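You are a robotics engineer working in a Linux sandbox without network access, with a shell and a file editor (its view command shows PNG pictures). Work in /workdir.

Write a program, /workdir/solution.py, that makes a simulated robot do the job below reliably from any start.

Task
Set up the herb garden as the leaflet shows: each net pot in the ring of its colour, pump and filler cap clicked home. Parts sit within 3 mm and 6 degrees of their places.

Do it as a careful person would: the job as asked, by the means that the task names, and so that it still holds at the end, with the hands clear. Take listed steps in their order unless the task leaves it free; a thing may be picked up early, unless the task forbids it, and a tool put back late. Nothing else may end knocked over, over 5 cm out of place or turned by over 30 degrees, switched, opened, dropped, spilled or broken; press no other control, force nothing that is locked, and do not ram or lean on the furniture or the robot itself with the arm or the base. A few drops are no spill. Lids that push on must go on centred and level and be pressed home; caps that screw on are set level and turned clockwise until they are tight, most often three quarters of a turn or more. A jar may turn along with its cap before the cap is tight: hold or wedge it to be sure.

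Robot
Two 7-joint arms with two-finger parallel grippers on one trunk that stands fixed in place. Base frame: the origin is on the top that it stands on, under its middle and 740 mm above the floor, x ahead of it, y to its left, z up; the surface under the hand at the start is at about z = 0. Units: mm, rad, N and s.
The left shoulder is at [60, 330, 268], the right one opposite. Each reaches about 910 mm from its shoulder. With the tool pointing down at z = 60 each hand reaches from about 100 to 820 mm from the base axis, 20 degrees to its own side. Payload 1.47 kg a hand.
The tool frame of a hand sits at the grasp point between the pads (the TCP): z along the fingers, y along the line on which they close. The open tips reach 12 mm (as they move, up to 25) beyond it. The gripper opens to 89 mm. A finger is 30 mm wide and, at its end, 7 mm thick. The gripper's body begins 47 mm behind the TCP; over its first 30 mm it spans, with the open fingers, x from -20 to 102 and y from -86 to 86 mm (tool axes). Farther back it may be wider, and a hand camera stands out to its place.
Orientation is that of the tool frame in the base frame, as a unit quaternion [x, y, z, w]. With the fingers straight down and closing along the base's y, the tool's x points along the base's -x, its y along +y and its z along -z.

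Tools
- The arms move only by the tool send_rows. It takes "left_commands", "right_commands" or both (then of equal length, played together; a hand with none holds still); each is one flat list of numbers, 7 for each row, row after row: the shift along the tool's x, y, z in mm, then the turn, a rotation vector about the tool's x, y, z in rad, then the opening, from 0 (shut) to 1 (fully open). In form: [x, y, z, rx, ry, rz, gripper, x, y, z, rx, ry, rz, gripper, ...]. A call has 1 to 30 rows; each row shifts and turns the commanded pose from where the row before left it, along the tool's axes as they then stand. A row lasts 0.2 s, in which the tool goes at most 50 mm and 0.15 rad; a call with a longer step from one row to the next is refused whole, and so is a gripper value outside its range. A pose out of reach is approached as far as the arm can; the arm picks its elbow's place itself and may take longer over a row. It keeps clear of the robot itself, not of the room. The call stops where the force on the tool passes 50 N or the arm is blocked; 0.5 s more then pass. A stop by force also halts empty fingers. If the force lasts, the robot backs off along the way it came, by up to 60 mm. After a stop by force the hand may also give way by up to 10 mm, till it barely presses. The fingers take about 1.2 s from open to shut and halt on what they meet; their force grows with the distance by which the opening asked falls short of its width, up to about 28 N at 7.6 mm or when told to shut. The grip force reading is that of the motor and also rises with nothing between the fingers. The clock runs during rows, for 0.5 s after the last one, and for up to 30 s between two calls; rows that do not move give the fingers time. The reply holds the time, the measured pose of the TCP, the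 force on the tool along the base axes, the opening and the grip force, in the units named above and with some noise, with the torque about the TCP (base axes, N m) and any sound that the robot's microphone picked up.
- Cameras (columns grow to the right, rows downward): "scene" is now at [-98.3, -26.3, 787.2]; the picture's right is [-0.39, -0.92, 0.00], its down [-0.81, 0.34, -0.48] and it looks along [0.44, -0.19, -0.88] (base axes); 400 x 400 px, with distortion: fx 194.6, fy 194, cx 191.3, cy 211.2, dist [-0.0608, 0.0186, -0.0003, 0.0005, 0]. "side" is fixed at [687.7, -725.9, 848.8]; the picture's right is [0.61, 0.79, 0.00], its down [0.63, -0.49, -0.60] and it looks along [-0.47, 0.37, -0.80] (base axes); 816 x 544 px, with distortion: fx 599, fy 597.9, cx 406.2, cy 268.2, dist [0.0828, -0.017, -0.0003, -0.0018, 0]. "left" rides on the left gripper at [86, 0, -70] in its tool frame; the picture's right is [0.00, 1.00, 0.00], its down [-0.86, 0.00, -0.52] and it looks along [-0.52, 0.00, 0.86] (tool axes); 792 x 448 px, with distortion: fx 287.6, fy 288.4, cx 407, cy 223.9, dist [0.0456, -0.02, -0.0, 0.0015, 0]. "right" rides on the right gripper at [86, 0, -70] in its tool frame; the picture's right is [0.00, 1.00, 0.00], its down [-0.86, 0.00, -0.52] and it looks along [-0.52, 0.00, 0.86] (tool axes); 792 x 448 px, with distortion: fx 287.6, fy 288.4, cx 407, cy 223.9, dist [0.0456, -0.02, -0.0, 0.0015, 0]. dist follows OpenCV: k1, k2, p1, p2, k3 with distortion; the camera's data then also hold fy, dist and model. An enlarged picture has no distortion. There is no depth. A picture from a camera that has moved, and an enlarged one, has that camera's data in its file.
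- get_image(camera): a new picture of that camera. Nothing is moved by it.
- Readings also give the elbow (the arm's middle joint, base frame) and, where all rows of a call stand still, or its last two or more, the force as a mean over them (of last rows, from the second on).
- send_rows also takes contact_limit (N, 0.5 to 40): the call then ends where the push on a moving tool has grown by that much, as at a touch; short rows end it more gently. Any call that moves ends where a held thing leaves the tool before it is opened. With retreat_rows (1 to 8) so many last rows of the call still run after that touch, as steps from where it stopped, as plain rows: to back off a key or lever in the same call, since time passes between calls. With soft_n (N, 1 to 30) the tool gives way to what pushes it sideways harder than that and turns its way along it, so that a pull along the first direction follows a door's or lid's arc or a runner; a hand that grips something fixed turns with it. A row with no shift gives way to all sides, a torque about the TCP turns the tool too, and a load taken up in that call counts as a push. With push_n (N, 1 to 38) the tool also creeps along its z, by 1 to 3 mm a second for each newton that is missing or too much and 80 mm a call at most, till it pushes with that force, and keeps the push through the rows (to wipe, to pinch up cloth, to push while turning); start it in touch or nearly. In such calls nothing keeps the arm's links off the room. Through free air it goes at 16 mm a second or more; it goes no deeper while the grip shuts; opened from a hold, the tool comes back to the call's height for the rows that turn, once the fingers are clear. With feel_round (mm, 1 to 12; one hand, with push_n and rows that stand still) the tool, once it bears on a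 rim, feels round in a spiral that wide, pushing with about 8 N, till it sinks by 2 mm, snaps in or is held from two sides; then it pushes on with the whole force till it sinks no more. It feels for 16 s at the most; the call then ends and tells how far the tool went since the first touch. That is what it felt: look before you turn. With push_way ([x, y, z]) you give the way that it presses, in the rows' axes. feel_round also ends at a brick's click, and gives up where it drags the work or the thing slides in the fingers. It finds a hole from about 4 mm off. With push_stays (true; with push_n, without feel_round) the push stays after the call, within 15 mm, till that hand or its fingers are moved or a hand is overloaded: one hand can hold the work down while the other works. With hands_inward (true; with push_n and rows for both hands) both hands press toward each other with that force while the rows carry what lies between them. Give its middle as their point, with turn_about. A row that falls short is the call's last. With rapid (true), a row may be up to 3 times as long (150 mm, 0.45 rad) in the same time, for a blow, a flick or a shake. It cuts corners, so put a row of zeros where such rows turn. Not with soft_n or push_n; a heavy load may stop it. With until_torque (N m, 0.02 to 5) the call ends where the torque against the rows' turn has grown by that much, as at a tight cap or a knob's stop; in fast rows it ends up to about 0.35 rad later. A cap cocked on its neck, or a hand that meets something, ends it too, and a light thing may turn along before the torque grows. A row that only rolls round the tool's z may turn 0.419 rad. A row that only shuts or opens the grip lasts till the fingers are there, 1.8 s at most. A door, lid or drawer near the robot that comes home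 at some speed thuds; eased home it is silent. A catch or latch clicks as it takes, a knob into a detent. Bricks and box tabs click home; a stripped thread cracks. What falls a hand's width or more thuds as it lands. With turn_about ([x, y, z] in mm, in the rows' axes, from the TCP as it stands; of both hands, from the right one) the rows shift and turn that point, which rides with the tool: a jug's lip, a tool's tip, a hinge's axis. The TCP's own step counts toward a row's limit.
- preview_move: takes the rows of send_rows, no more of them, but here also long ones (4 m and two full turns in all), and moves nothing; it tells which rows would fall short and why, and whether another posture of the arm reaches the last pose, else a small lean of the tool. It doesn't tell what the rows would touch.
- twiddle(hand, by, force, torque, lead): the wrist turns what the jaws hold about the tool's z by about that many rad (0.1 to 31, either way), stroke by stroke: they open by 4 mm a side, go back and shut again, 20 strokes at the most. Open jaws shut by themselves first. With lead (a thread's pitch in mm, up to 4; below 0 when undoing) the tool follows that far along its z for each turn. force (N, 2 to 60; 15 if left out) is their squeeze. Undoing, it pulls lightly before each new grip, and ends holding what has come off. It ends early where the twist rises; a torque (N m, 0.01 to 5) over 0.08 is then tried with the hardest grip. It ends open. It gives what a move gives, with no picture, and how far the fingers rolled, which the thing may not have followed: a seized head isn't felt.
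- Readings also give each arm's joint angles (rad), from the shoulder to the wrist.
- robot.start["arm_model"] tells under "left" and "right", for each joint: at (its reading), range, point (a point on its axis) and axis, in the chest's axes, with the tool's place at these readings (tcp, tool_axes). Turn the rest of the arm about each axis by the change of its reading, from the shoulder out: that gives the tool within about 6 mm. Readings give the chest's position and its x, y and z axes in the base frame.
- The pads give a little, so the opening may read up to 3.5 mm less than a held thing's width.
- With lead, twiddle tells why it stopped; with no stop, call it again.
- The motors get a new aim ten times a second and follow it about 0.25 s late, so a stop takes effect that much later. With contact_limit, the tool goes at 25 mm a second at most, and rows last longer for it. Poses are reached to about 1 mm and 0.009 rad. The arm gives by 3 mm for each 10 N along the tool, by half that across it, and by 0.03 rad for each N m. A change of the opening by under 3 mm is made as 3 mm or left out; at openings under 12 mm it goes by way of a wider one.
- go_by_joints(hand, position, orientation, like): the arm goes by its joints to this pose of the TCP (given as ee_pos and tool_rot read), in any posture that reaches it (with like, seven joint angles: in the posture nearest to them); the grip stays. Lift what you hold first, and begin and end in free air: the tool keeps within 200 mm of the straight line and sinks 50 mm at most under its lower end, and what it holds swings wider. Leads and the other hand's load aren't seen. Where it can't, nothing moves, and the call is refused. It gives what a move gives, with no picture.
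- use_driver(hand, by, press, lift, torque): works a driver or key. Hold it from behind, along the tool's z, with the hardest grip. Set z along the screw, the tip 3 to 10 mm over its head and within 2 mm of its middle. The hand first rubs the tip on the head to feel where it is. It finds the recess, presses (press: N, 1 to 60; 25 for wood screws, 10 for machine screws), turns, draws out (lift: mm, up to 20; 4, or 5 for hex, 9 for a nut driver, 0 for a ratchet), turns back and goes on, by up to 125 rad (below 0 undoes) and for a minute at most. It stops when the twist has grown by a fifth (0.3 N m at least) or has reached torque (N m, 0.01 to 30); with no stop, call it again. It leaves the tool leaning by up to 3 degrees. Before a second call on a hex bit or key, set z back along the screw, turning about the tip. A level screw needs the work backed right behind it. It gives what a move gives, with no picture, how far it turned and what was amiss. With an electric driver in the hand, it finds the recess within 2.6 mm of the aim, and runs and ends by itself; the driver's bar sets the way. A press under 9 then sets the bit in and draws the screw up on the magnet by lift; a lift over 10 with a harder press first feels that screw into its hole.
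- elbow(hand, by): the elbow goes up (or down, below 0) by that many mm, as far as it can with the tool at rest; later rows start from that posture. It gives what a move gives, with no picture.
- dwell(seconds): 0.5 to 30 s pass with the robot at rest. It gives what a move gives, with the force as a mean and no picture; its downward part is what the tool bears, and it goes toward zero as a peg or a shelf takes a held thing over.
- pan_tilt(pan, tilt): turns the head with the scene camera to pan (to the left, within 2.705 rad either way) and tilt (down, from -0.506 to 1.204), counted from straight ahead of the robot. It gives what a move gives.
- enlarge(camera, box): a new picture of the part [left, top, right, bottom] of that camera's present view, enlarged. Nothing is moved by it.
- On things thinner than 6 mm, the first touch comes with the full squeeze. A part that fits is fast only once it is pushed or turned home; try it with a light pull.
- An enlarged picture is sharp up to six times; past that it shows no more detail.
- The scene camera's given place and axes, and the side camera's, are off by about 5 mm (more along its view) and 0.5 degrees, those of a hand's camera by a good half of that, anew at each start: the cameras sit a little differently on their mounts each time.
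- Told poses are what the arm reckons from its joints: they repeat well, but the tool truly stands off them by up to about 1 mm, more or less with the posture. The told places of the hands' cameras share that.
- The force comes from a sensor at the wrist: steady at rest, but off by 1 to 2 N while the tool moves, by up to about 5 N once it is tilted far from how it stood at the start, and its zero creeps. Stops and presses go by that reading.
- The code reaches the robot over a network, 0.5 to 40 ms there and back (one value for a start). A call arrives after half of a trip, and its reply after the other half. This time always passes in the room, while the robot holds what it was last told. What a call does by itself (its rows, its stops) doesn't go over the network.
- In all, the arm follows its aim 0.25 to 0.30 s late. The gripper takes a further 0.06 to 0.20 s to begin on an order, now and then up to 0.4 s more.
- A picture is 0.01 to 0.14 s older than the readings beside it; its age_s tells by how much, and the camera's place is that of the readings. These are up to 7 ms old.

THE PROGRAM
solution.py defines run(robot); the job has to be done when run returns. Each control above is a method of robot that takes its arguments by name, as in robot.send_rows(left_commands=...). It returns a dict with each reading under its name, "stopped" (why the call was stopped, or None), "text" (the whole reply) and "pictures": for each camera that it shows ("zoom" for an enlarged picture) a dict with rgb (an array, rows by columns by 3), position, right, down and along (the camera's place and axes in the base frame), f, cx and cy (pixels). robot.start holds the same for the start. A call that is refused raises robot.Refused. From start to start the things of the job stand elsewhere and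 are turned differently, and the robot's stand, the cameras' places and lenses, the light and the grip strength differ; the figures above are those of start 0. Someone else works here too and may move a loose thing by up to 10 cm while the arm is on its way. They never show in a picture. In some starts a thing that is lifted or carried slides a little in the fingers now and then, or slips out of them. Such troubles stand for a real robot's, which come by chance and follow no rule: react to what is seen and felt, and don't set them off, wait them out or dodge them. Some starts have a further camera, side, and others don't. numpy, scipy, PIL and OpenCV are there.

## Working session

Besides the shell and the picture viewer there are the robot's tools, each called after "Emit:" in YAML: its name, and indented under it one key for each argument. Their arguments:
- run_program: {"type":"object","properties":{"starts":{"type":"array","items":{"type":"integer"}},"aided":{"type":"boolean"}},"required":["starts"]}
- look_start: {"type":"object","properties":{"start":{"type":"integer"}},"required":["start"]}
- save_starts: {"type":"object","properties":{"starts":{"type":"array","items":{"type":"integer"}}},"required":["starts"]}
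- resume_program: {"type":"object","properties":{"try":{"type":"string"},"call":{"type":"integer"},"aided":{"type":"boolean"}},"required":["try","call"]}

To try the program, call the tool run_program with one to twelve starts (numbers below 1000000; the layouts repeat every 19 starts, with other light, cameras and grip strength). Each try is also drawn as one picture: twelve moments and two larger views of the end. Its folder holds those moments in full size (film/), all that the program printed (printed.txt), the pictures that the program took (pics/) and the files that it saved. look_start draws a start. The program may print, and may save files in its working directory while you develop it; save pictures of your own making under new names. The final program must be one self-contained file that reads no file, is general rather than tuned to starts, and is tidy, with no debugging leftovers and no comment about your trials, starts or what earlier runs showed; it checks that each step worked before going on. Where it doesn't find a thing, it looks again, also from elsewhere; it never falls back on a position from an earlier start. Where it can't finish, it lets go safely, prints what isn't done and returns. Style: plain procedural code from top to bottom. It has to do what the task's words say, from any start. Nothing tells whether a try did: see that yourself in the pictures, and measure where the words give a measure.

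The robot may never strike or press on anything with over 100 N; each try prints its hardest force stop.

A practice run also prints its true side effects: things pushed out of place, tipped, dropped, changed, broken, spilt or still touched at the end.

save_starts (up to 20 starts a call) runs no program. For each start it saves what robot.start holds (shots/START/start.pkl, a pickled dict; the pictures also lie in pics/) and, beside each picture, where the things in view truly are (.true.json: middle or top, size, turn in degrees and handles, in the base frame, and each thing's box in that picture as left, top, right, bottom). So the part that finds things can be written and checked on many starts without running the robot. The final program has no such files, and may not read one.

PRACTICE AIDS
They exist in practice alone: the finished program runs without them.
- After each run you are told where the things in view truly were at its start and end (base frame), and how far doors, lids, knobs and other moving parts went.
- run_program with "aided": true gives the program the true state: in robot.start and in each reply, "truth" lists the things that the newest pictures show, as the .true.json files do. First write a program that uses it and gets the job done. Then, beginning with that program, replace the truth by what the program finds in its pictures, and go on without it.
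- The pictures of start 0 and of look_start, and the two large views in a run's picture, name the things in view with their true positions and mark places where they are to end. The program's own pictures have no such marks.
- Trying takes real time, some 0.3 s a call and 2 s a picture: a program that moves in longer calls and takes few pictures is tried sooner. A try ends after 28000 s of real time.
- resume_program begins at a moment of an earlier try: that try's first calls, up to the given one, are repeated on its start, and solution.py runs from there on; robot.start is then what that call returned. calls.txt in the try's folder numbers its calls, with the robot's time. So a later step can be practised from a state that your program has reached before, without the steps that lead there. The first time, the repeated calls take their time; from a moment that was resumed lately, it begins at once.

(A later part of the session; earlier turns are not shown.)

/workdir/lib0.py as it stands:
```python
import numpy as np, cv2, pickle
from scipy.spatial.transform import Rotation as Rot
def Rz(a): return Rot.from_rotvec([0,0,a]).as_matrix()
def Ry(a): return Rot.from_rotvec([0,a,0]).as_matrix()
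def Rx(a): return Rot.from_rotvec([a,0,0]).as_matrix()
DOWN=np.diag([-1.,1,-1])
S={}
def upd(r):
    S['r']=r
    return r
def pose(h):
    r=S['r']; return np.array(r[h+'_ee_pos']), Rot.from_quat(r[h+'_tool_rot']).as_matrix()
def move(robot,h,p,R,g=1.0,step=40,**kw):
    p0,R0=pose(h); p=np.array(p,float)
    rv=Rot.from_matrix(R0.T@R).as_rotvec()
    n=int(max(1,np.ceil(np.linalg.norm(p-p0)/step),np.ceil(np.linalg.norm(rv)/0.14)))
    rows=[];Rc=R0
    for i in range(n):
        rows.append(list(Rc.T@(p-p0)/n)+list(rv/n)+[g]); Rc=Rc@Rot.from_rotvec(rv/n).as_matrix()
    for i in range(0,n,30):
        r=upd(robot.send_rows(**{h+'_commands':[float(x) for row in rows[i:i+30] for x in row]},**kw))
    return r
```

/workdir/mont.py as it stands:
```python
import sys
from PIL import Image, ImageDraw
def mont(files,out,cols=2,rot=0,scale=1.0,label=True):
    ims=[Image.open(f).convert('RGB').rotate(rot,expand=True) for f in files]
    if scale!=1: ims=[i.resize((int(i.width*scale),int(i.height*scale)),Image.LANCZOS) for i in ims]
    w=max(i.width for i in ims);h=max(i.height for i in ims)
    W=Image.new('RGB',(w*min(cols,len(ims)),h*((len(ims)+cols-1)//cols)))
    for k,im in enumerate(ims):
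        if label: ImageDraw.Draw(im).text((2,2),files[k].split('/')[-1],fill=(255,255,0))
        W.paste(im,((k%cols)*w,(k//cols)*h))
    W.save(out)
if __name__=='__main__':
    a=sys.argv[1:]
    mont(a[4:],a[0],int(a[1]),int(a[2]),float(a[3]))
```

View /workdir/pics/a.png

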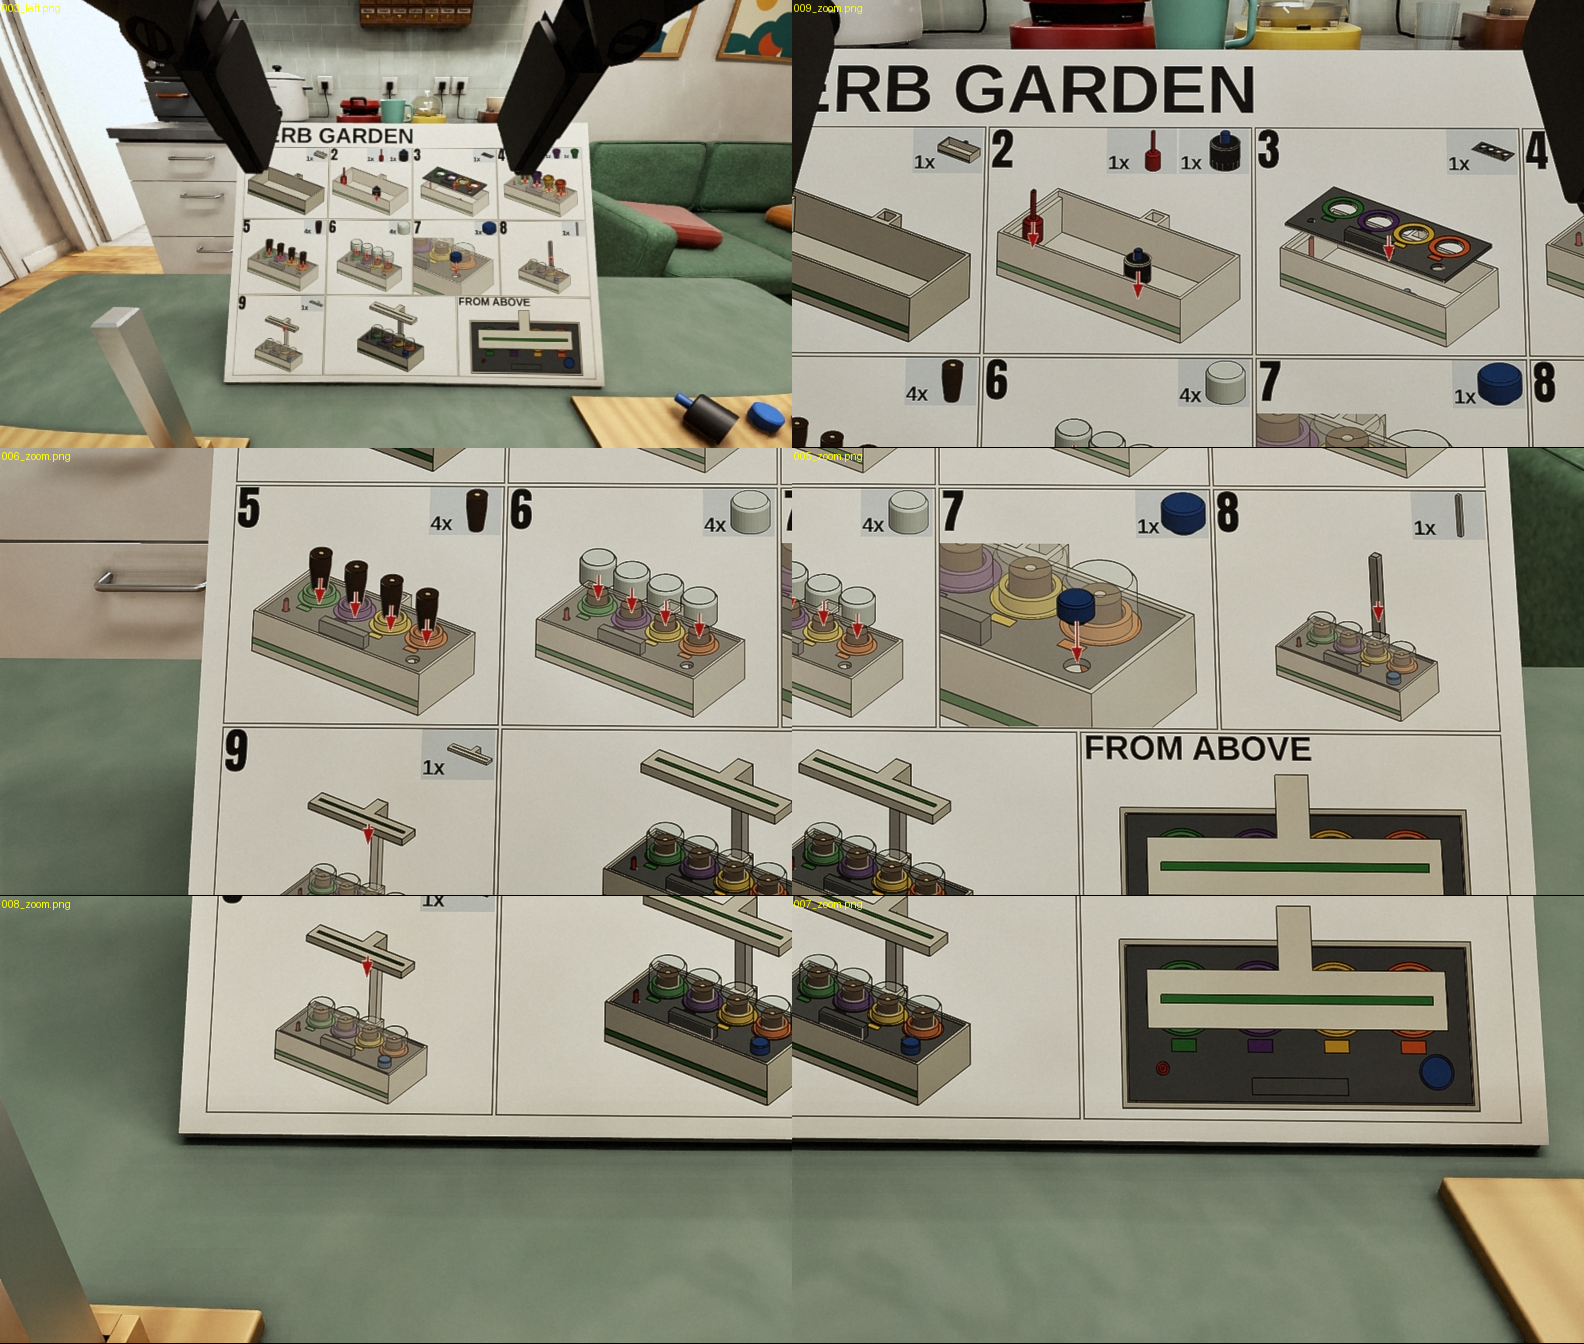

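```bash
cd /workdir; cat >> lib0.py <<'E'
def proj(pic,P):
    d=np.atleast_2d(P)-pic['position']
    z=d@pic['along']; x=d@pic['right']/z; y=d@pic['down']/z
    if 'dist' in pic and pic['dist'] is not None:
        k1,k2,p1,p2,k3=pic['dist']; r2=x*x+y*y; k=1+k1*r2+k2*r2*r2+k3*r2**3
        x,y=x*k+2*p1*x*y+p2*(r2+2*x*x), y*k+p1*(r2+2*y*y)+2*p2*x*y
    return np.stack([pic['cx']+pic['f']*x,pic['cy']+pic.get('fy',pic['f'])*y],1)
CAMP=np.array([86.,0,-70]); CAMA=np.array([-0.516,0,0.8566])
def look(robot,h,tgt,dist,yaw=0,pitch=0,size=None):
    """pitch: tool tilt (0 = tool vertical, +0.54 = camera looks straight down)"""
    R=Rz(yaw)@Ry(pitch)@DOWN
    ray=np.array([-0.40,0,0.9165])
    p=np.array(tgt,float)-R@(CAMP+ray*dist)
    r=move(robot,h,p,R)
    pic=robot.get_image(camera=h)['pictures'][h]
    if size: zoom(robot,h,pic,tgt,size)
    return pic
def zoom(robot,h,pic,tgt,size):
    u,v=proj(pic,np.array(tgt,float))[0]; d=(np.array(tgt)-pic['position'])@pic['along']
    hh=size/d*pic['f']/2; ww=hh*792/448
    box=[max(0,int(u-ww)),max(0,int(v-hh)),min(792,int(u+ww)),min(448,int(v+hh))]
    return robot.enlarge(camera=h,box=box)['pictures']['zoom']
E
cat lib0.py > solution.py; cat >> solution.py <<'E'
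def run(robot):
    upd(robot.start)
    print([t for t in robot.start['truth']][:1] if isinstance(robot.start['truth'],list) else robot.start['truth'].keys())
    # tank
    look(robot,'left',[305,-190,30],300,0,0.40,170)
    pic=look(robot,'left',[305,-190,30],280,0,0.0,170)
    pic=look(robot,'left',[234,115,25],300,0,0.40,170)
    pic=look(robot,'left',[372,112,25],330,0,0.40,170)
    pic=look(robot,'left',[372,112,25],330,-1.5,-0.3,120)
    move(robot,'left',[300,150,350],DOWN)
    pic=look(robot,'right',[430,-520,20],240,0,0.40,130)
    pic=look(robot,'right',[430,-520,20],240,0,-0.5,130)
    zoom(robot,'right',pic,[463,-563,40],90)
    zoom(robot,'right',pic,[465,-450,20],70)
    zoom(robot,'right',pic,[240,-528,30],70)
    pic=look(robot,'right',[280,-528,20],240,0,0.40,130)
    pic=look(robot,'right',[280,-528,20],240,1.2,-0.5,100)
E
```

```text
(no output)
```

Emit:
run_program:
  starts: [0]
  aided: true

```text
start 0: the program crashed; ended at 21 s after 25 calls; force stops 0; side effects: none; picture: runs/003_start0/film.png
truly, at the start (base frame, mm): red level float middle [463.0, -563.0, 43.0], turned -177.0 degrees; planting deck middle [234.0, 115.0, 32.0], turned -91.0 degrees; green net pot middle [240.0, -528.0, 30.0], turned -90.0 degrees; seed plug middle [395.0, -376.0, 35.0], turned -90.0 degrees; clear dome middle [320.0, -376.0, 26.0], turned -90.0 degrees; purple net pot middle [203.0, -300.0, 22.0], turned -4.0 degrees; seed plug middle [395.0, -452.0, 35.0], turned -90.0 degrees; clear dome middle [320.0, -452.0, 26.0], turned -90.0 degrees; yellow net pot middle [84.0, -568.0, 22.0], turned -175.0 degrees; seed plug middle [395.0, -528.0, 35.0], turned -90.0 degrees; clear dome middle [320.0, -528.0, 26.0], turned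 -90.0 degrees; orange net pot middle [151.0, -450.0, 22.0], turned 162.0 degrees; seed plug middle [427.0, -616.0, 35.0], turned 32.0 degrees; clear dome middle [320.0, -604.0, 26.0], turned -90.0 degrees; lamp post middle [427.0, 11.0, 93.0], turned -91.0 degrees; grow lamp middle [372.0, 112.0, 28.0], turned -91.0 degrees
truly, at the end (base frame, mm): red level float middle [463.0, -563.0, 43.0], turned -177.0 degrees; planting deck middle [234.0, 115.0, 32.0], turned -91.0 degrees; green net pot middle [240.0, -528.0, 30.0], turned -90.0 degrees; seed plug middle [395.0, -376.0, 35.0], turned -90.0 degrees; clear dome middle [320.0, -376.0, 26.0], turned -90.0 degrees; purple net pot middle [203.0, -300.0, 22.0], turned -4.0 degrees; seed plug middle [395.0, -452.0, 35.0], turned -90.0 degrees; clear dome middle [320.0, -452.0, 26.0], turned -90.0 degrees; yellow net pot middle [84.0, -568.0, 22.0], turned -175.0 degrees; seed plug middle [395.0, -528.0, 35.0], turned -90.0 degrees; clear dome middle [320.0, -528.0, 26.0], turned -90.0 degrees; orange net pot middle [151.0, -450.0, 22.0], turned 162.0 degrees; seed plug middle [427.0, -616.0, 35.0], turned 32.0 degrees; clear dome middle [320.0, -604.0, 26.0], turned -90.0 degrees; lamp post middle [427.0, 11.0, 93.0], turned -91.0 degrees; grow lamp middle [372.0, 112.0, 28.0], turned -91.0 degrees
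[{'name': 'red level float', 'centre': [463.0, -563.0, 43.0], 'size': [24.0, 24.0, 70.0], 'yaw': -177.0, 'tilt': 0, 'foot_top_z': [8.0, 78.0]}]
Traceback (most recent call last):
  File "solution.py", line 59, in run
    zoom(robot,'right',pic,[240,-528,30],70)
    ~~~~^^^^^^^^^^^^^^^^^^^^^^^^^^^^^^^^^^^^
  File "solution.py", line 44, in zoom
    return robot.enlarge(camera=h,box=box)['pictures']['zoom']
           ~~~~~~~~~~~~~^^^^^^^^^^^^^^^^^^
Refused: -107 is not a number from 0 to 448
```

```bash
cd /workdir; ls runs/003_start0/pics/*.png; P=runs/003_start0/pics; python3 mont.py pics/a.png 2 180 1 $(ls $P/*zoom.png | head -8)
```

```text
runs/003_start0/pics/000_left.png
runs/003_start0/pics/000_right.png
runs/003_start0/pics/000_scene.png
runs/003_start0/pics/000_side.png
runs/003_start0/pics/002_left.png
runs/003_start0/pics/003_zoom.png
runs/003_start0/pics/005_left.png
runs/003_start0/pics/006_zoom.png
runs/003_start0/pics/009_left.png
runs/003_start0/pics/010_zoom.png
runs/003_start0/pics/012_left.png
runs/003_start0/pics/013_zoom.png
runs/003_start0/pics/016_left.png
runs/003_start0/pics/017_zoom.png
runs/003_start0/pics/021_right.png
runs/003_start0/pics/022_zoom.png
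runs/003_start0/pics/024_right.png
runs/003_start0/pics/025_zoom.png
runs/003_start0/pics/026_zoom.png
runs/003_start0/pics/027_zoom.png
```

View /workdir/pics/a.png

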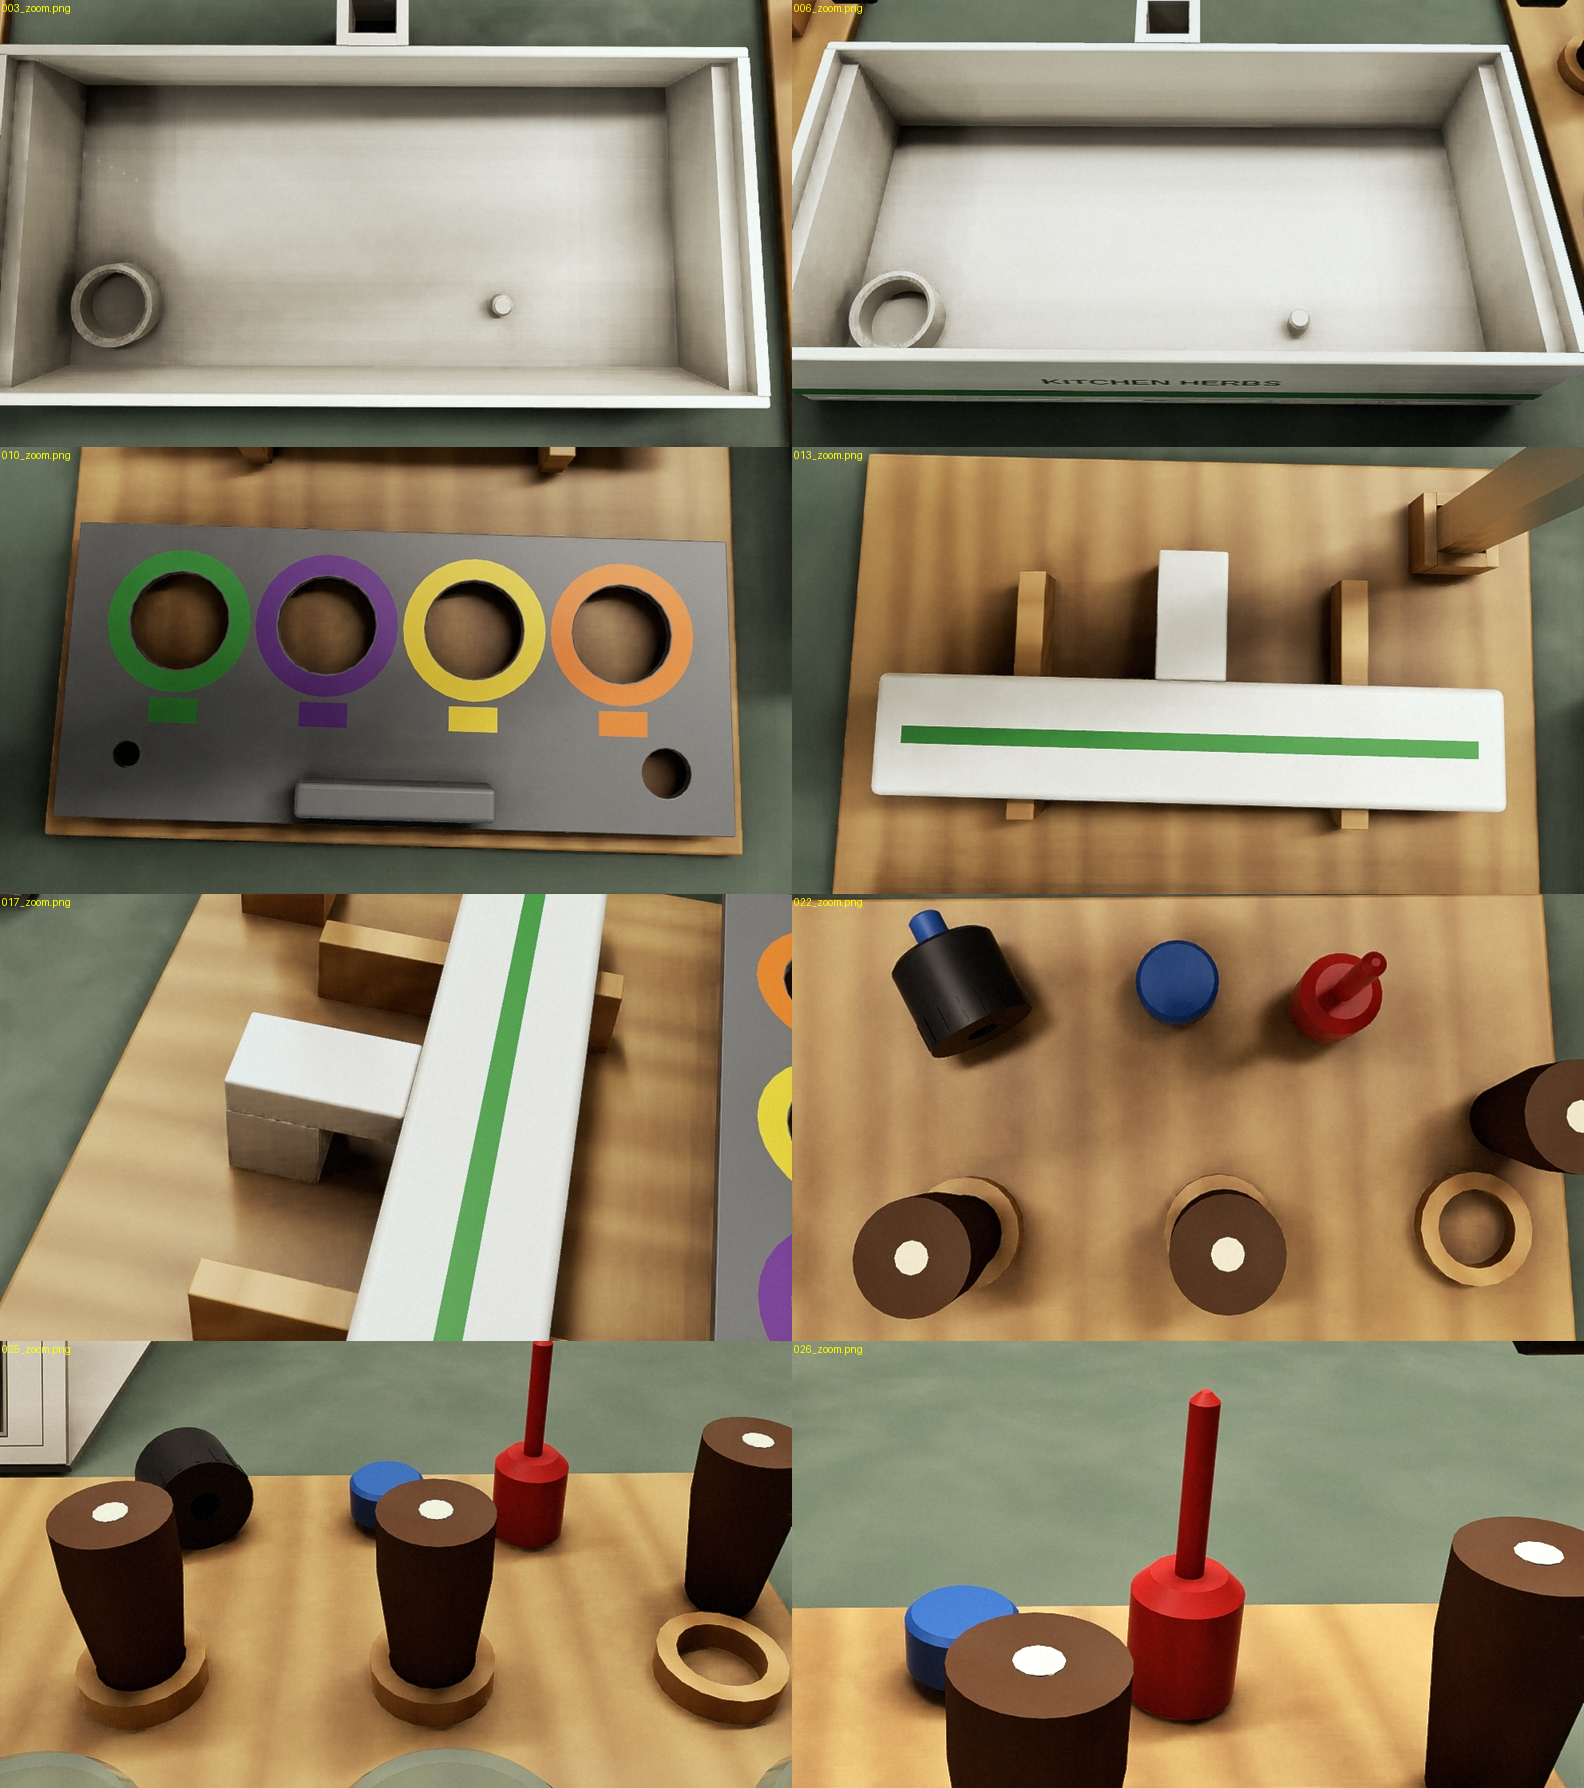

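```bash
cd /workdir; cat lib0.py > solution.py; cat >> solution.py <<'E'
def prev(robot,h,pts):
    p0,R0=pose(h); rows=[]
    for p,R in pts:
        p=np.array(p,float)
        rows+=list(R0.T@(p-p0))+list(Rot.from_matrix(R0.T@R).as_rotvec())+[1.0]; p0,R0=p,R
    r=robot.preview_move(**{h+'_commands':[float(x) for x in rows]})
    return r
def run(robot):
    upd(robot.start)
    move(robot,'left',[300,150,350],DOWN)
    move(robot,'right',[300,-560,280],DOWN)
    pic=look(robot,'right',[280,-528,25],200,0,0.40,110)
    pic=look(robot,'right',[240,-528,30],200,1.57,-0.6,70)
    pic=look(robot,'right',[320,-604,26],200,1.57,-0.6,70)
    pic=look(robot,'right',[463,-563,43],200,1.57,-0.7,90)
    pic=look(robot,'right',[465,-500,15],200,2.6,-0.7,50)
    pic=look(robot,'right',[465,-440,20],220,1.57,0.4,70)
    pic=look(robot,'right',[465,-440,20],220,0,0.4,70)
    move(robot,'right',[300,-520,280],DOWN)
    for tgt in ([123,-404],[45,-434],[23,-235],[167,-367],[69,-225],[151,-450],[75,-76]):
        b=np.arctan2(tgt[1]+330,tgt[0]-60)
        mid=[(np.array([60+300*np.cos(b*t),-330+300*np.sin(b*t),200]),Rz(b*t)@DOWN) for t in (0.3,0.6,1.0)]
        for dy in (0,np.pi/2,np.pi):
          for lean in (0,0.3):
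            R=Rz(b)@Ry(lean)@Rz(dy)@DOWN
            r=prev(robot,'right',mid+[(mid[-1][0],R),(np.array(tgt+[55])-R[:,2]*80,R),(tgt+[55],R)])
            print(tgt,round(dy,2),lean,r['text'].replace('\n',' | '))
    print(r)
E
```

```text
(no output)
```

Emit:
run_program:
  starts: [0]

```text
start 0: the program ran to its end; ended at 28 s after 66 calls; force stops 0; side effects: none; picture: runs/004_start0/film.png
truly, at the start (base frame, mm): red level float middle [463.0, -563.0, 43.0], turned -177.0 degrees; planting deck middle [234.0, 115.0, 32.0], turned -91.0 degrees; green net pot middle [240.0, -528.0, 30.0], turned -90.0 degrees; seed plug middle [395.0, -376.0, 35.0], turned -90.0 degrees; clear dome middle [320.0, -376.0, 26.0], turned -90.0 degrees; purple net pot middle [203.0, -300.0, 22.0], turned -4.0 degrees; seed plug middle [395.0, -452.0, 35.0], turned -90.0 degrees; clear dome middle [320.0, -452.0, 26.0], turned -90.0 degrees; yellow net pot middle [84.0, -568.0, 22.0], turned -175.0 degrees; seed plug middle [395.0, -528.0, 35.0], turned -90.0 degrees; clear dome middle [320.0, -528.0, 26.0], turned -90.0 degrees; orange net pot middle [151.0, -450.0, 22.0], turned 162.0 degrees; seed plug middle [427.0, -616.0, 35.0], turned 32.0 degrees; clear dome middle [320.0, -604.0, 26.0], turned -90.0 degrees; lamp post middle [427.0, 11.0, 93.0], turned -91.0 degrees; grow lamp middle [372.0, 112.0, 28.0], turned -91.0 degrees
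truly, at the end (base frame, mm): red level float middle [463.0, -563.0, 43.0], turned -177.0 degrees; planting deck middle [234.0, 115.0, 32.0], turned -91.0 degrees; green net pot middle [240.0, -528.0, 30.0], turned -90.0 degrees; seed plug middle [395.0, -376.0, 35.0], turned -90.0 degrees; clear dome middle [320.0, -376.0, 26.0], turned -90.0 degrees; purple net pot middle [203.0, -300.0, 22.0], turned -4.0 degrees; seed plug middle [395.0, -452.0, 35.0], turned -90.0 degrees; clear dome middle [320.0, -452.0, 26.0], turned -90.0 degrees; yellow net pot middle [84.0, -568.0, 22.0], turned -175.0 degrees; seed plug middle [395.0, -528.0, 35.0], turned -90.0 degrees; clear dome middle [320.0, -528.0, 26.0], turned -90.0 degrees; orange net pot middle [151.0, -450.0, 22.0], turned 162.0 degrees; seed plug middle [427.0, -616.0, 35.0], turned 32.0 degrees; clear dome middle [320.0, -604.0, 26.0], turned -90.0 degrees; lamp post middle [427.0, 11.0, 93.0], turned -91.0 degrees; grow lamp middle [372.0, 112.0, 28.0], turned -91.0 degrees
ool turned by [-0.122, 0.227, 0.0] rad about the base axes)
[167, -367] 3.14 0.3 every row is in reach
[69, -225] 0 0 right hand would fall short: row 5, 6 (row 5: the arm would meet the robot's body; short by 82.0 mm and 0.0 rad; no clear posture reaches the last pose from here)
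[69, -225] 0 0.3 right hand would fall short: row 5, 6 (row 5: the arm would meet the robot's body; short by 35.0 mm and 0.0 rad; no clear posture reaches the last pose from here; it does with the tool turned by [-0.401, -0.314, 0.105] rad about the base axes)
[69, -225] 1.57 0 right hand would fall short: row 5, 6 (row 5: the arm would meet the robot's body; short by 49.0 mm and 0.0 rad; no clear posture reaches the last pose from here)
[69, -225] 1.57 0.3 right hand would fall short: row 6 (row 6: the arm would meet the robot's body; short by 78.0 mm and 0.0 rad; no clear posture reaches the last pose from here)
[69, -225] 3.14 0 right hand would fall short: row 5, 6 (row 5: the arm would meet the robot's body; short by 23.0 mm and 0.0 rad; no clear posture reaches the last pose from here; it does with the tool turned by [-0.192, -0.175, 0.0] rad about the base axes)
[69, -225] 3.14 0.3 right hand would fall short: row 6 (row 6: the arm would meet the robot's body; short by 24.0 mm and 0.0 rad; another posture of the arm reaches the last pose)
[151, -450] 0 0 right hand would fall short: row 5, 6 (row 5: the arm would meet the robot's body; short by 17.0 mm and 0.0 rad; no clear posture reaches the last pose from here; it does with the tool turned by [0.07, 0.524, 0.0] rad about the base axes)
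[151, -450] 0 0.3 every row is in reach
[151, -450] 1.57 0 right hand would fall short: row 5, 6 (row 5: the arm would meet the robot's body; short by 5.0 mm and 0.0 rad; no clear posture reaches the last pose from here; it does with the tool turned by [0.035, 0.262, 0.0] rad about the base axes)
[151, -450] 1.57 0.3 every row is in reach
[151, -450] 3.14 0 right hand would fall short: row 6 (row 6: joint 2, 4 at its end (1 is at the shoulder); short by 28.0 mm and 0.0 rad; another posture of the arm reaches the last pose)
[151, -450] 3.14 0.3 every row is in reach
[75, -76] 0 0 every row is in reach
[75, -76] 0 0.3 every row is in reach
[75, -76] 1.57 0 every row is in reach
[75, -76] 1.57 0.3 every row is in reach
[75, -76] 3.14 0 every row is in reach
[75, -76] 3.14 0.3 every row is in reach
{'stopped': None, 'text': 'every row is in reach', 'every row is in reach': '', 'pictures': {}}
```

```bash
cd /workdir; sed 's/right hand would fall short: //; s/the arm would meet the robot.s body/SELF/; s/no clear posture reaches the last pose from here/NOPOST/; s/it does with the tool turned by/lean/; s/ rad about the base axes//' runs/004_start0/printed.txt | head -24| cut -c1-200; P=runs/004_start0/pics; python3 mont.py pics/a.png 2 180 1 $(ls $P/*zoom.png | head -8)
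```

```text
[123, -404] 0 0 row 5, 6 (row 5: SELF; short by 85.0 mm and 0.0 rad; NOPOST)
[123, -404] 0 0.3 row 5, 6 (row 5: SELF; short by 24.0 mm and 0.0 rad; NOPOST; lean [0.401, 0.332, 0.0])
[123, -404] 1.57 0 row 5, 6 (row 5: SELF; short by 56.0 mm and 0.0 rad; NOPOST)
[123, -404] 1.57 0.3 row 5, 6 (row 5: SELF; short by 9.0 mm and 0.0 rad; NOPOST)
[123, -404] 3.14 0 row 5, 6 (row 5: SELF; short by 34.0 mm and 0.0 rad; NOPOST; lean [0.035, 0.524, 0.0])
[123, -404] 3.14 0.3 row 6 (row 6: SELF; short by 9.0 mm and 0.0 rad; NOPOST; lean [0.035, 0.262, 0.052])
[45, -434] 0 0 row 5, 6 (row 5: SELF; short by 72.0 mm and 0.0 rad; NOPOST)
[45, -434] 0 0.3 row 5, 6 (row 5: SELF; short by 23.0 mm and 0.0 rad; NOPOST; lean [0.419, 0.297, 0.105])
[45, -434] 1.57 0 row 5, 6 (row 5: SELF; short by 49.0 mm and 0.0 rad; NOPOST)
[45, -434] 1.57 0.3 row 6 (row 6: SELF; short by 80.0 mm and 0.0 rad; NOPOST)
[45, -434] 3.14 0 row 5, 6 (row 5: SELF; short by 23.0 mm and 0.0 rad; NOPOST; lean [0.209, 0.157, 0.0])
[45, -434] 3.14 0.3 every row is in reach
[23, -235] 0 0 row 3, 4, 5, 6 (row 3: SELF; short by 49.0 mm and 0.157 rad; NOPOST)
[23, -235] 0 0.3 row 3, 4, 5, 6 (row 3: SELF; short by 49.0 mm and 0.157 rad; NOPOST; lean [-0.489, -0.192, 0.0])
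[23, -235] 1.57 0 row 3, 4, 5, 6 (row 3: SELF; short by 49.0 mm and 0.157 rad; NOPOST)
[23, -235] 1.57 0.3 row 3, 4, 5, 6 (row 3: SELF; short by 49.0 mm and 0.157 rad; NOPOST)
[23, -235] 3.14 0 row 3, 4, 5, 6 (row 3: SELF; short by 49.0 mm and 0.157 rad; NOPOST; lean [-0.209, -0.471, 0.0])
[23, -235] 3.14 0.3 row 3, 4, 5, 6 (row 3: SELF; short by 49.0 mm and 0.157 rad; another posture of the arm reaches the last pose)
[167, -367] 0 0 row 5, 6 (row 5: SELF; short by 62.0 mm and 0.0 rad; NOPOST)
[167, -367] 0 0.3 row 5, 6 (row 5: SELF; short by 11.0 mm and 0.0 rad; NOPOST; lean [-0.209, 0.471, 0.105])
[167, -367] 1.57 0 row 5, 6 (row 5: SELF; short by 42.0 mm and 0.0 rad; NOPOST)
[167, -367] 1.57 0.3 row 6 (row 6: SELF; short by 61.0 mm and 0.0 rad; NOPOST)
[167, -367] 3.14 0 row 5, 6 (row 5: SELF; short by 17.0 mm and 0.0 rad; NOPOST; lean [-0.122, 0.227, 0.0])
[167, -367] 3.14 0.3 every row is in reach
```

View /workdir/pics/a.png

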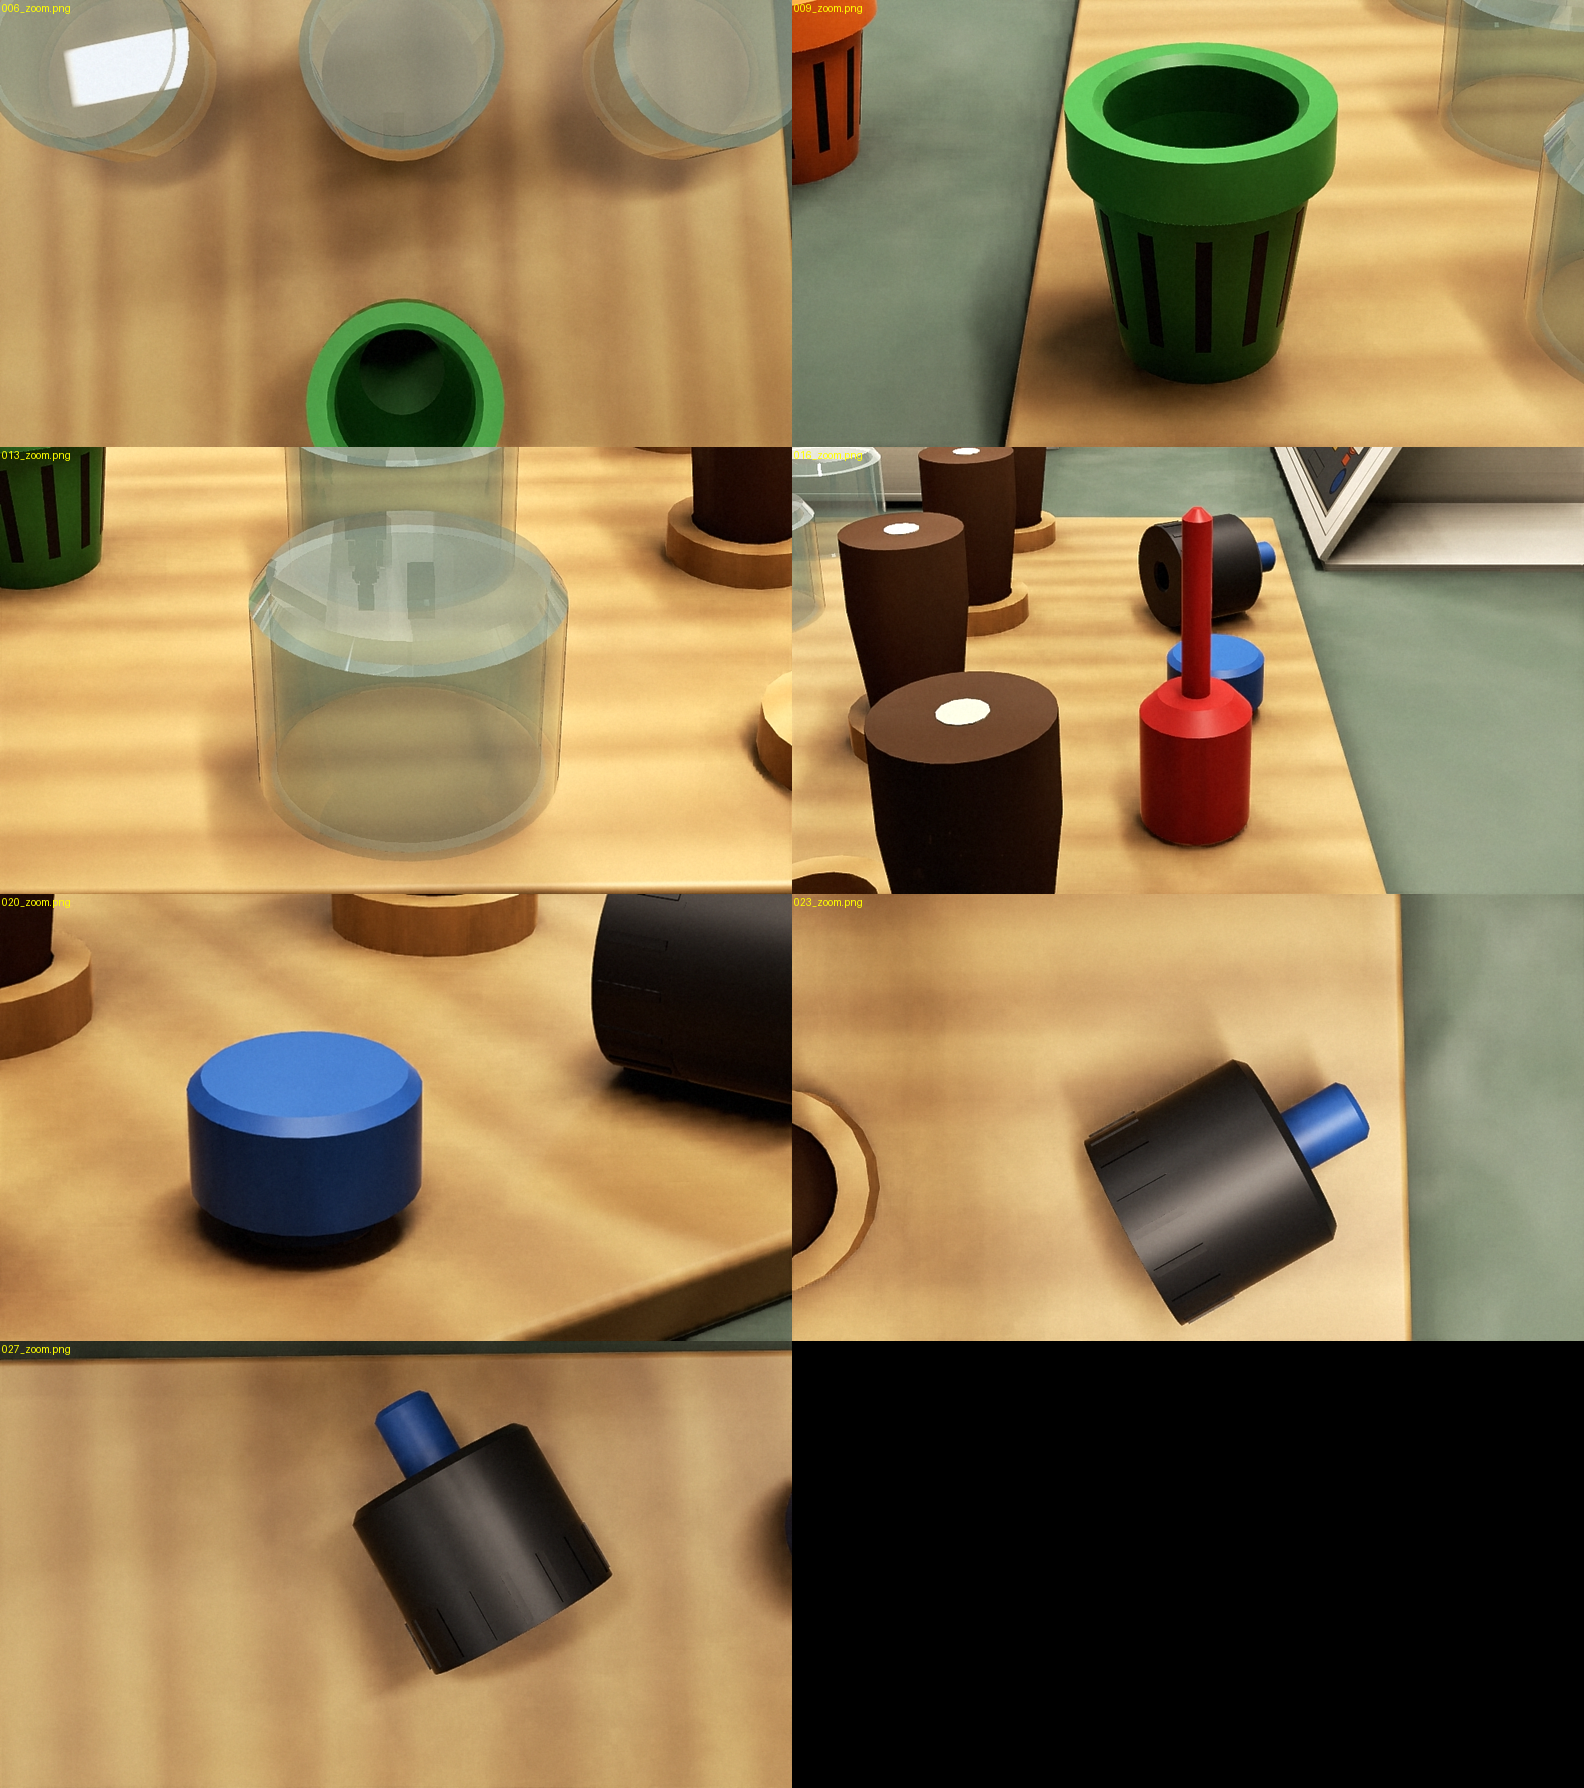

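```bash
cd /workdir; cat > lib0.py <<'E'
import numpy as np, cv2, pickle, time
from scipy.spatial.transform import Rotation as Rot
def rot(v): return Rot.from_rotvec(v).as_matrix()
def rv(R): return Rot.from_matrix(R).as_rotvec()
def Rz(a): return rot([0,0,a])
def Ry(a): return rot([0,a,0])
def Rx(a): return rot([a,0,0])
def wrap(a): return (a+np.pi)%(2*np.pi)-np.pi
DOWN=np.diag([-1.,1,-1])
SH={'left':np.array([60.,330]),'right':np.array([60.,-330])}
S={'g':{'left':1.,'right':1.},'pics':[]}
def upd(r):
    S['r']=r
    return r
def pose(h):
    r=S['r']; return np.array(r[h+'_ee_pos']), Rot.from_quat(r[h+'_tool_rot']).as_matrix()
def polar(h,p,R):
    d=p[:2]-SH[h]; az=np.arctan2(d[1],d[0])
    ax=np.cross([0,0,-1],R[:,2]); n=np.linalg.norm(ax); t=ax/max(n,1e-9)*np.arctan2(n,-R[2,2])
    Y=rot(-t)@R@DOWN
    t=Rz(-az)@t
    return np.array([np.hypot(*d),az,p[2],wrap(np.arctan2(Y[1,0],Y[0,0])-az-np.pi),t[0],t[1]])
def unpolar(h,q):
    return np.array([SH[h][0]+q[0]*np.cos(q[1]),SH[h][1]+q[0]*np.sin(q[1]),q[2]]), Rz(q[1])@rot([q[4],q[5],0])@Rz(q[3]+np.pi)@DOWN
def rows_of(p0,R0,path,g):
    rows=[]
    for p,R in path:
        rows.append([float(x) for x in list(R0.T@(p-p0))+list(rv(R0.T@R))+[g]]); p0,R0=p,R
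    return rows
def move(robot,h,p,R,g=None,step=40,settle=2,**kw):
    if g is not None: S['g'][h]=g
    g=S['g'][h]
    p0,R0=pose(h); p=np.array(p,float)
    a,b=polar(h,p0,R0),polar(h,p,R)
    n=1
    while True:
        path=[unpolar(h,a+(b-a)*(i+1)/n) for i in range(n)]
        rows=rows_of(p0,R0,path,g); A=np.array(rows)
        if np.linalg.norm(A[:,:3],axis=1).max()<=step and np.linalg.norm(A[:,3:6],axis=1).max()<0.145: break
        n+=1
    rows+=[[0,0,0,0,0,0,g]]*settle
    for i in range(0,len(rows),30):
        r=upd(robot.send_rows(**{h+'_commands':[x for row in rows[i:i+30] for x in row]},**kw))
        if r['stopped']: print('STOP',r['stopped']); break
    q,Q=pose(h); print(h,'to',p.round(1),'err',(q-p).round(1),rv(Q@R.T).round(4),np.round(r[h+'_joint angles'],2))
    return r
def rel(robot,h,rows,**kw):
    return upd(robot.send_rows(**{h+'_commands':[float(x) for row in rows for x in row]},**kw))
CAMP=np.array([86.,0,-70])
def look(robot,h,tgt,dist,yaw=0,pitch=0,size=100,tag=''):
    R=Rz(yaw)@Ry(pitch)@DOWN
    ray=np.array([-0.40,0,0.9165])
    p=np.array(tgt,float)-R@(CAMP+ray*dist)
    r=move(robot,h,p,R)
    return zoom(robot,h,tgt,size,tag)
CAMR=np.array([[0,1,0],[-0.8566,0,-0.516],[-0.516,0,0.8566]]).T
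def zoom(robot,h,tgt,size,tag=''):
    p,R=pose(h); c=(R@CAMR).T@(np.array(tgt)-p-R@CAMP); s=robot.start['pictures'][h]
    u,v=s['cx']+s['f']*c[0]/c[2],s['cy']+s['f']*c[1]/c[2]
    hh=min(224,size/c[2]*s['f']/2); ww=hh*792/448
    u=np.clip(u,ww,792-ww); v=np.clip(v,hh,448-hh)
    box=[int(u-ww),int(v-hh),int(u+ww),int(v+hh)]
    pic=robot.enlarge(camera=h,box=box)['pictures']['zoom']
    S['pics'].append(dict(pic,hand=h,tag=tag,box=box,r={k:v for k,v in S['r'].items() if k not in('pictures','text')}))
    return pic
def save(): pickle.dump(S['pics'],open('data.pkl','wb'))
E
cat lib0.py > solution.py; cat >> solution.py <<'E'
def run(robot):
    t0=time.time()
    upd(robot.start)
    T=[305,-190,40]; D=[234,115,25]; L=[372,112,35]
    for yaw,pitch,d in ((0,0.3,330),(1.3,0.0,300),(-1.9,0,330),(2.6,0.2,330),(2.6,0.2,450)):
        look(robot,'left',T,d,yaw,pitch,220,'tank')
    for yaw,pitch,d in ((2.6,0.2,330),(1.3,0.0,330),(0.1,0.1,330),(-1.9,0.1,380)):
        look(robot,'left',D,d,yaw,pitch,220,'deck')
        zoom(robot,'left',L,200,'lamp')
    move(robot,'left',[350,200,330],Rz(-np.pi/2)@DOWN)
    look(robot,'left',[372,112,30],330,-np.pi/2,-0.6,100,'lamp')
    move(robot,'left',[330,250,300],Rz(-np.pi/2)@DOWN)
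    move(robot,'right',[300,-500,300],Rz(np.pi)@DOWN)
    for yaw,pitch,d in ((3.1,0.2,330),(1.6,0.0,300),(-1.5,0,330),(-0.3,0.2,330),(-0.3,0.2,450)):
        look(robot,'right',T,d,yaw,pitch,220,'tank')
    print('time',time.time()-t0)
    # gripper views
    move(robot,'right',[300,-300,330],Rz(np.pi)@DOWN)
    G=np.array([300,-300,380.])
    look(robot,'left',G,420,-np.pi/2,-1.16,300,'grip')
    move(robot,'right',[300,-300,330],Rz(np.pi/2+np.pi)@DOWN)
    zoom(robot,'left',G,300,'grip')
    for g in (1,0.75,0.5,0.25,0):
        r=rel(robot,'right',[[0,0,0,0,0,0,g]]); print(g,r['right_gripper_width'],r['right_grip_force'],r['time_s'])
        zoom(robot,'left',[300,-300,350],130,'fing')
        p,R=pose('right'); zoom(robot,'right',p,110,'own')
    for d in ([0.3,0,0],[0.3,0,0],[0.3,0,0],[0,0.5,0],[0,0.5,0],[0,0,1],[0,0,1],[0,0,0],[0,0,0],[-2,0,0],[0,0,0],[0,0,30],[0,0,0],[0,0,0]):
        r=rel(robot,'right',[d+[0,0,0,0]]); print(d,r['right_ee_pos'],r['right_tool_rot'],r['time_s'])
    print(r['text'])
    print('time',time.time()-t0)
    save()
E
```

```text
(no output)
```

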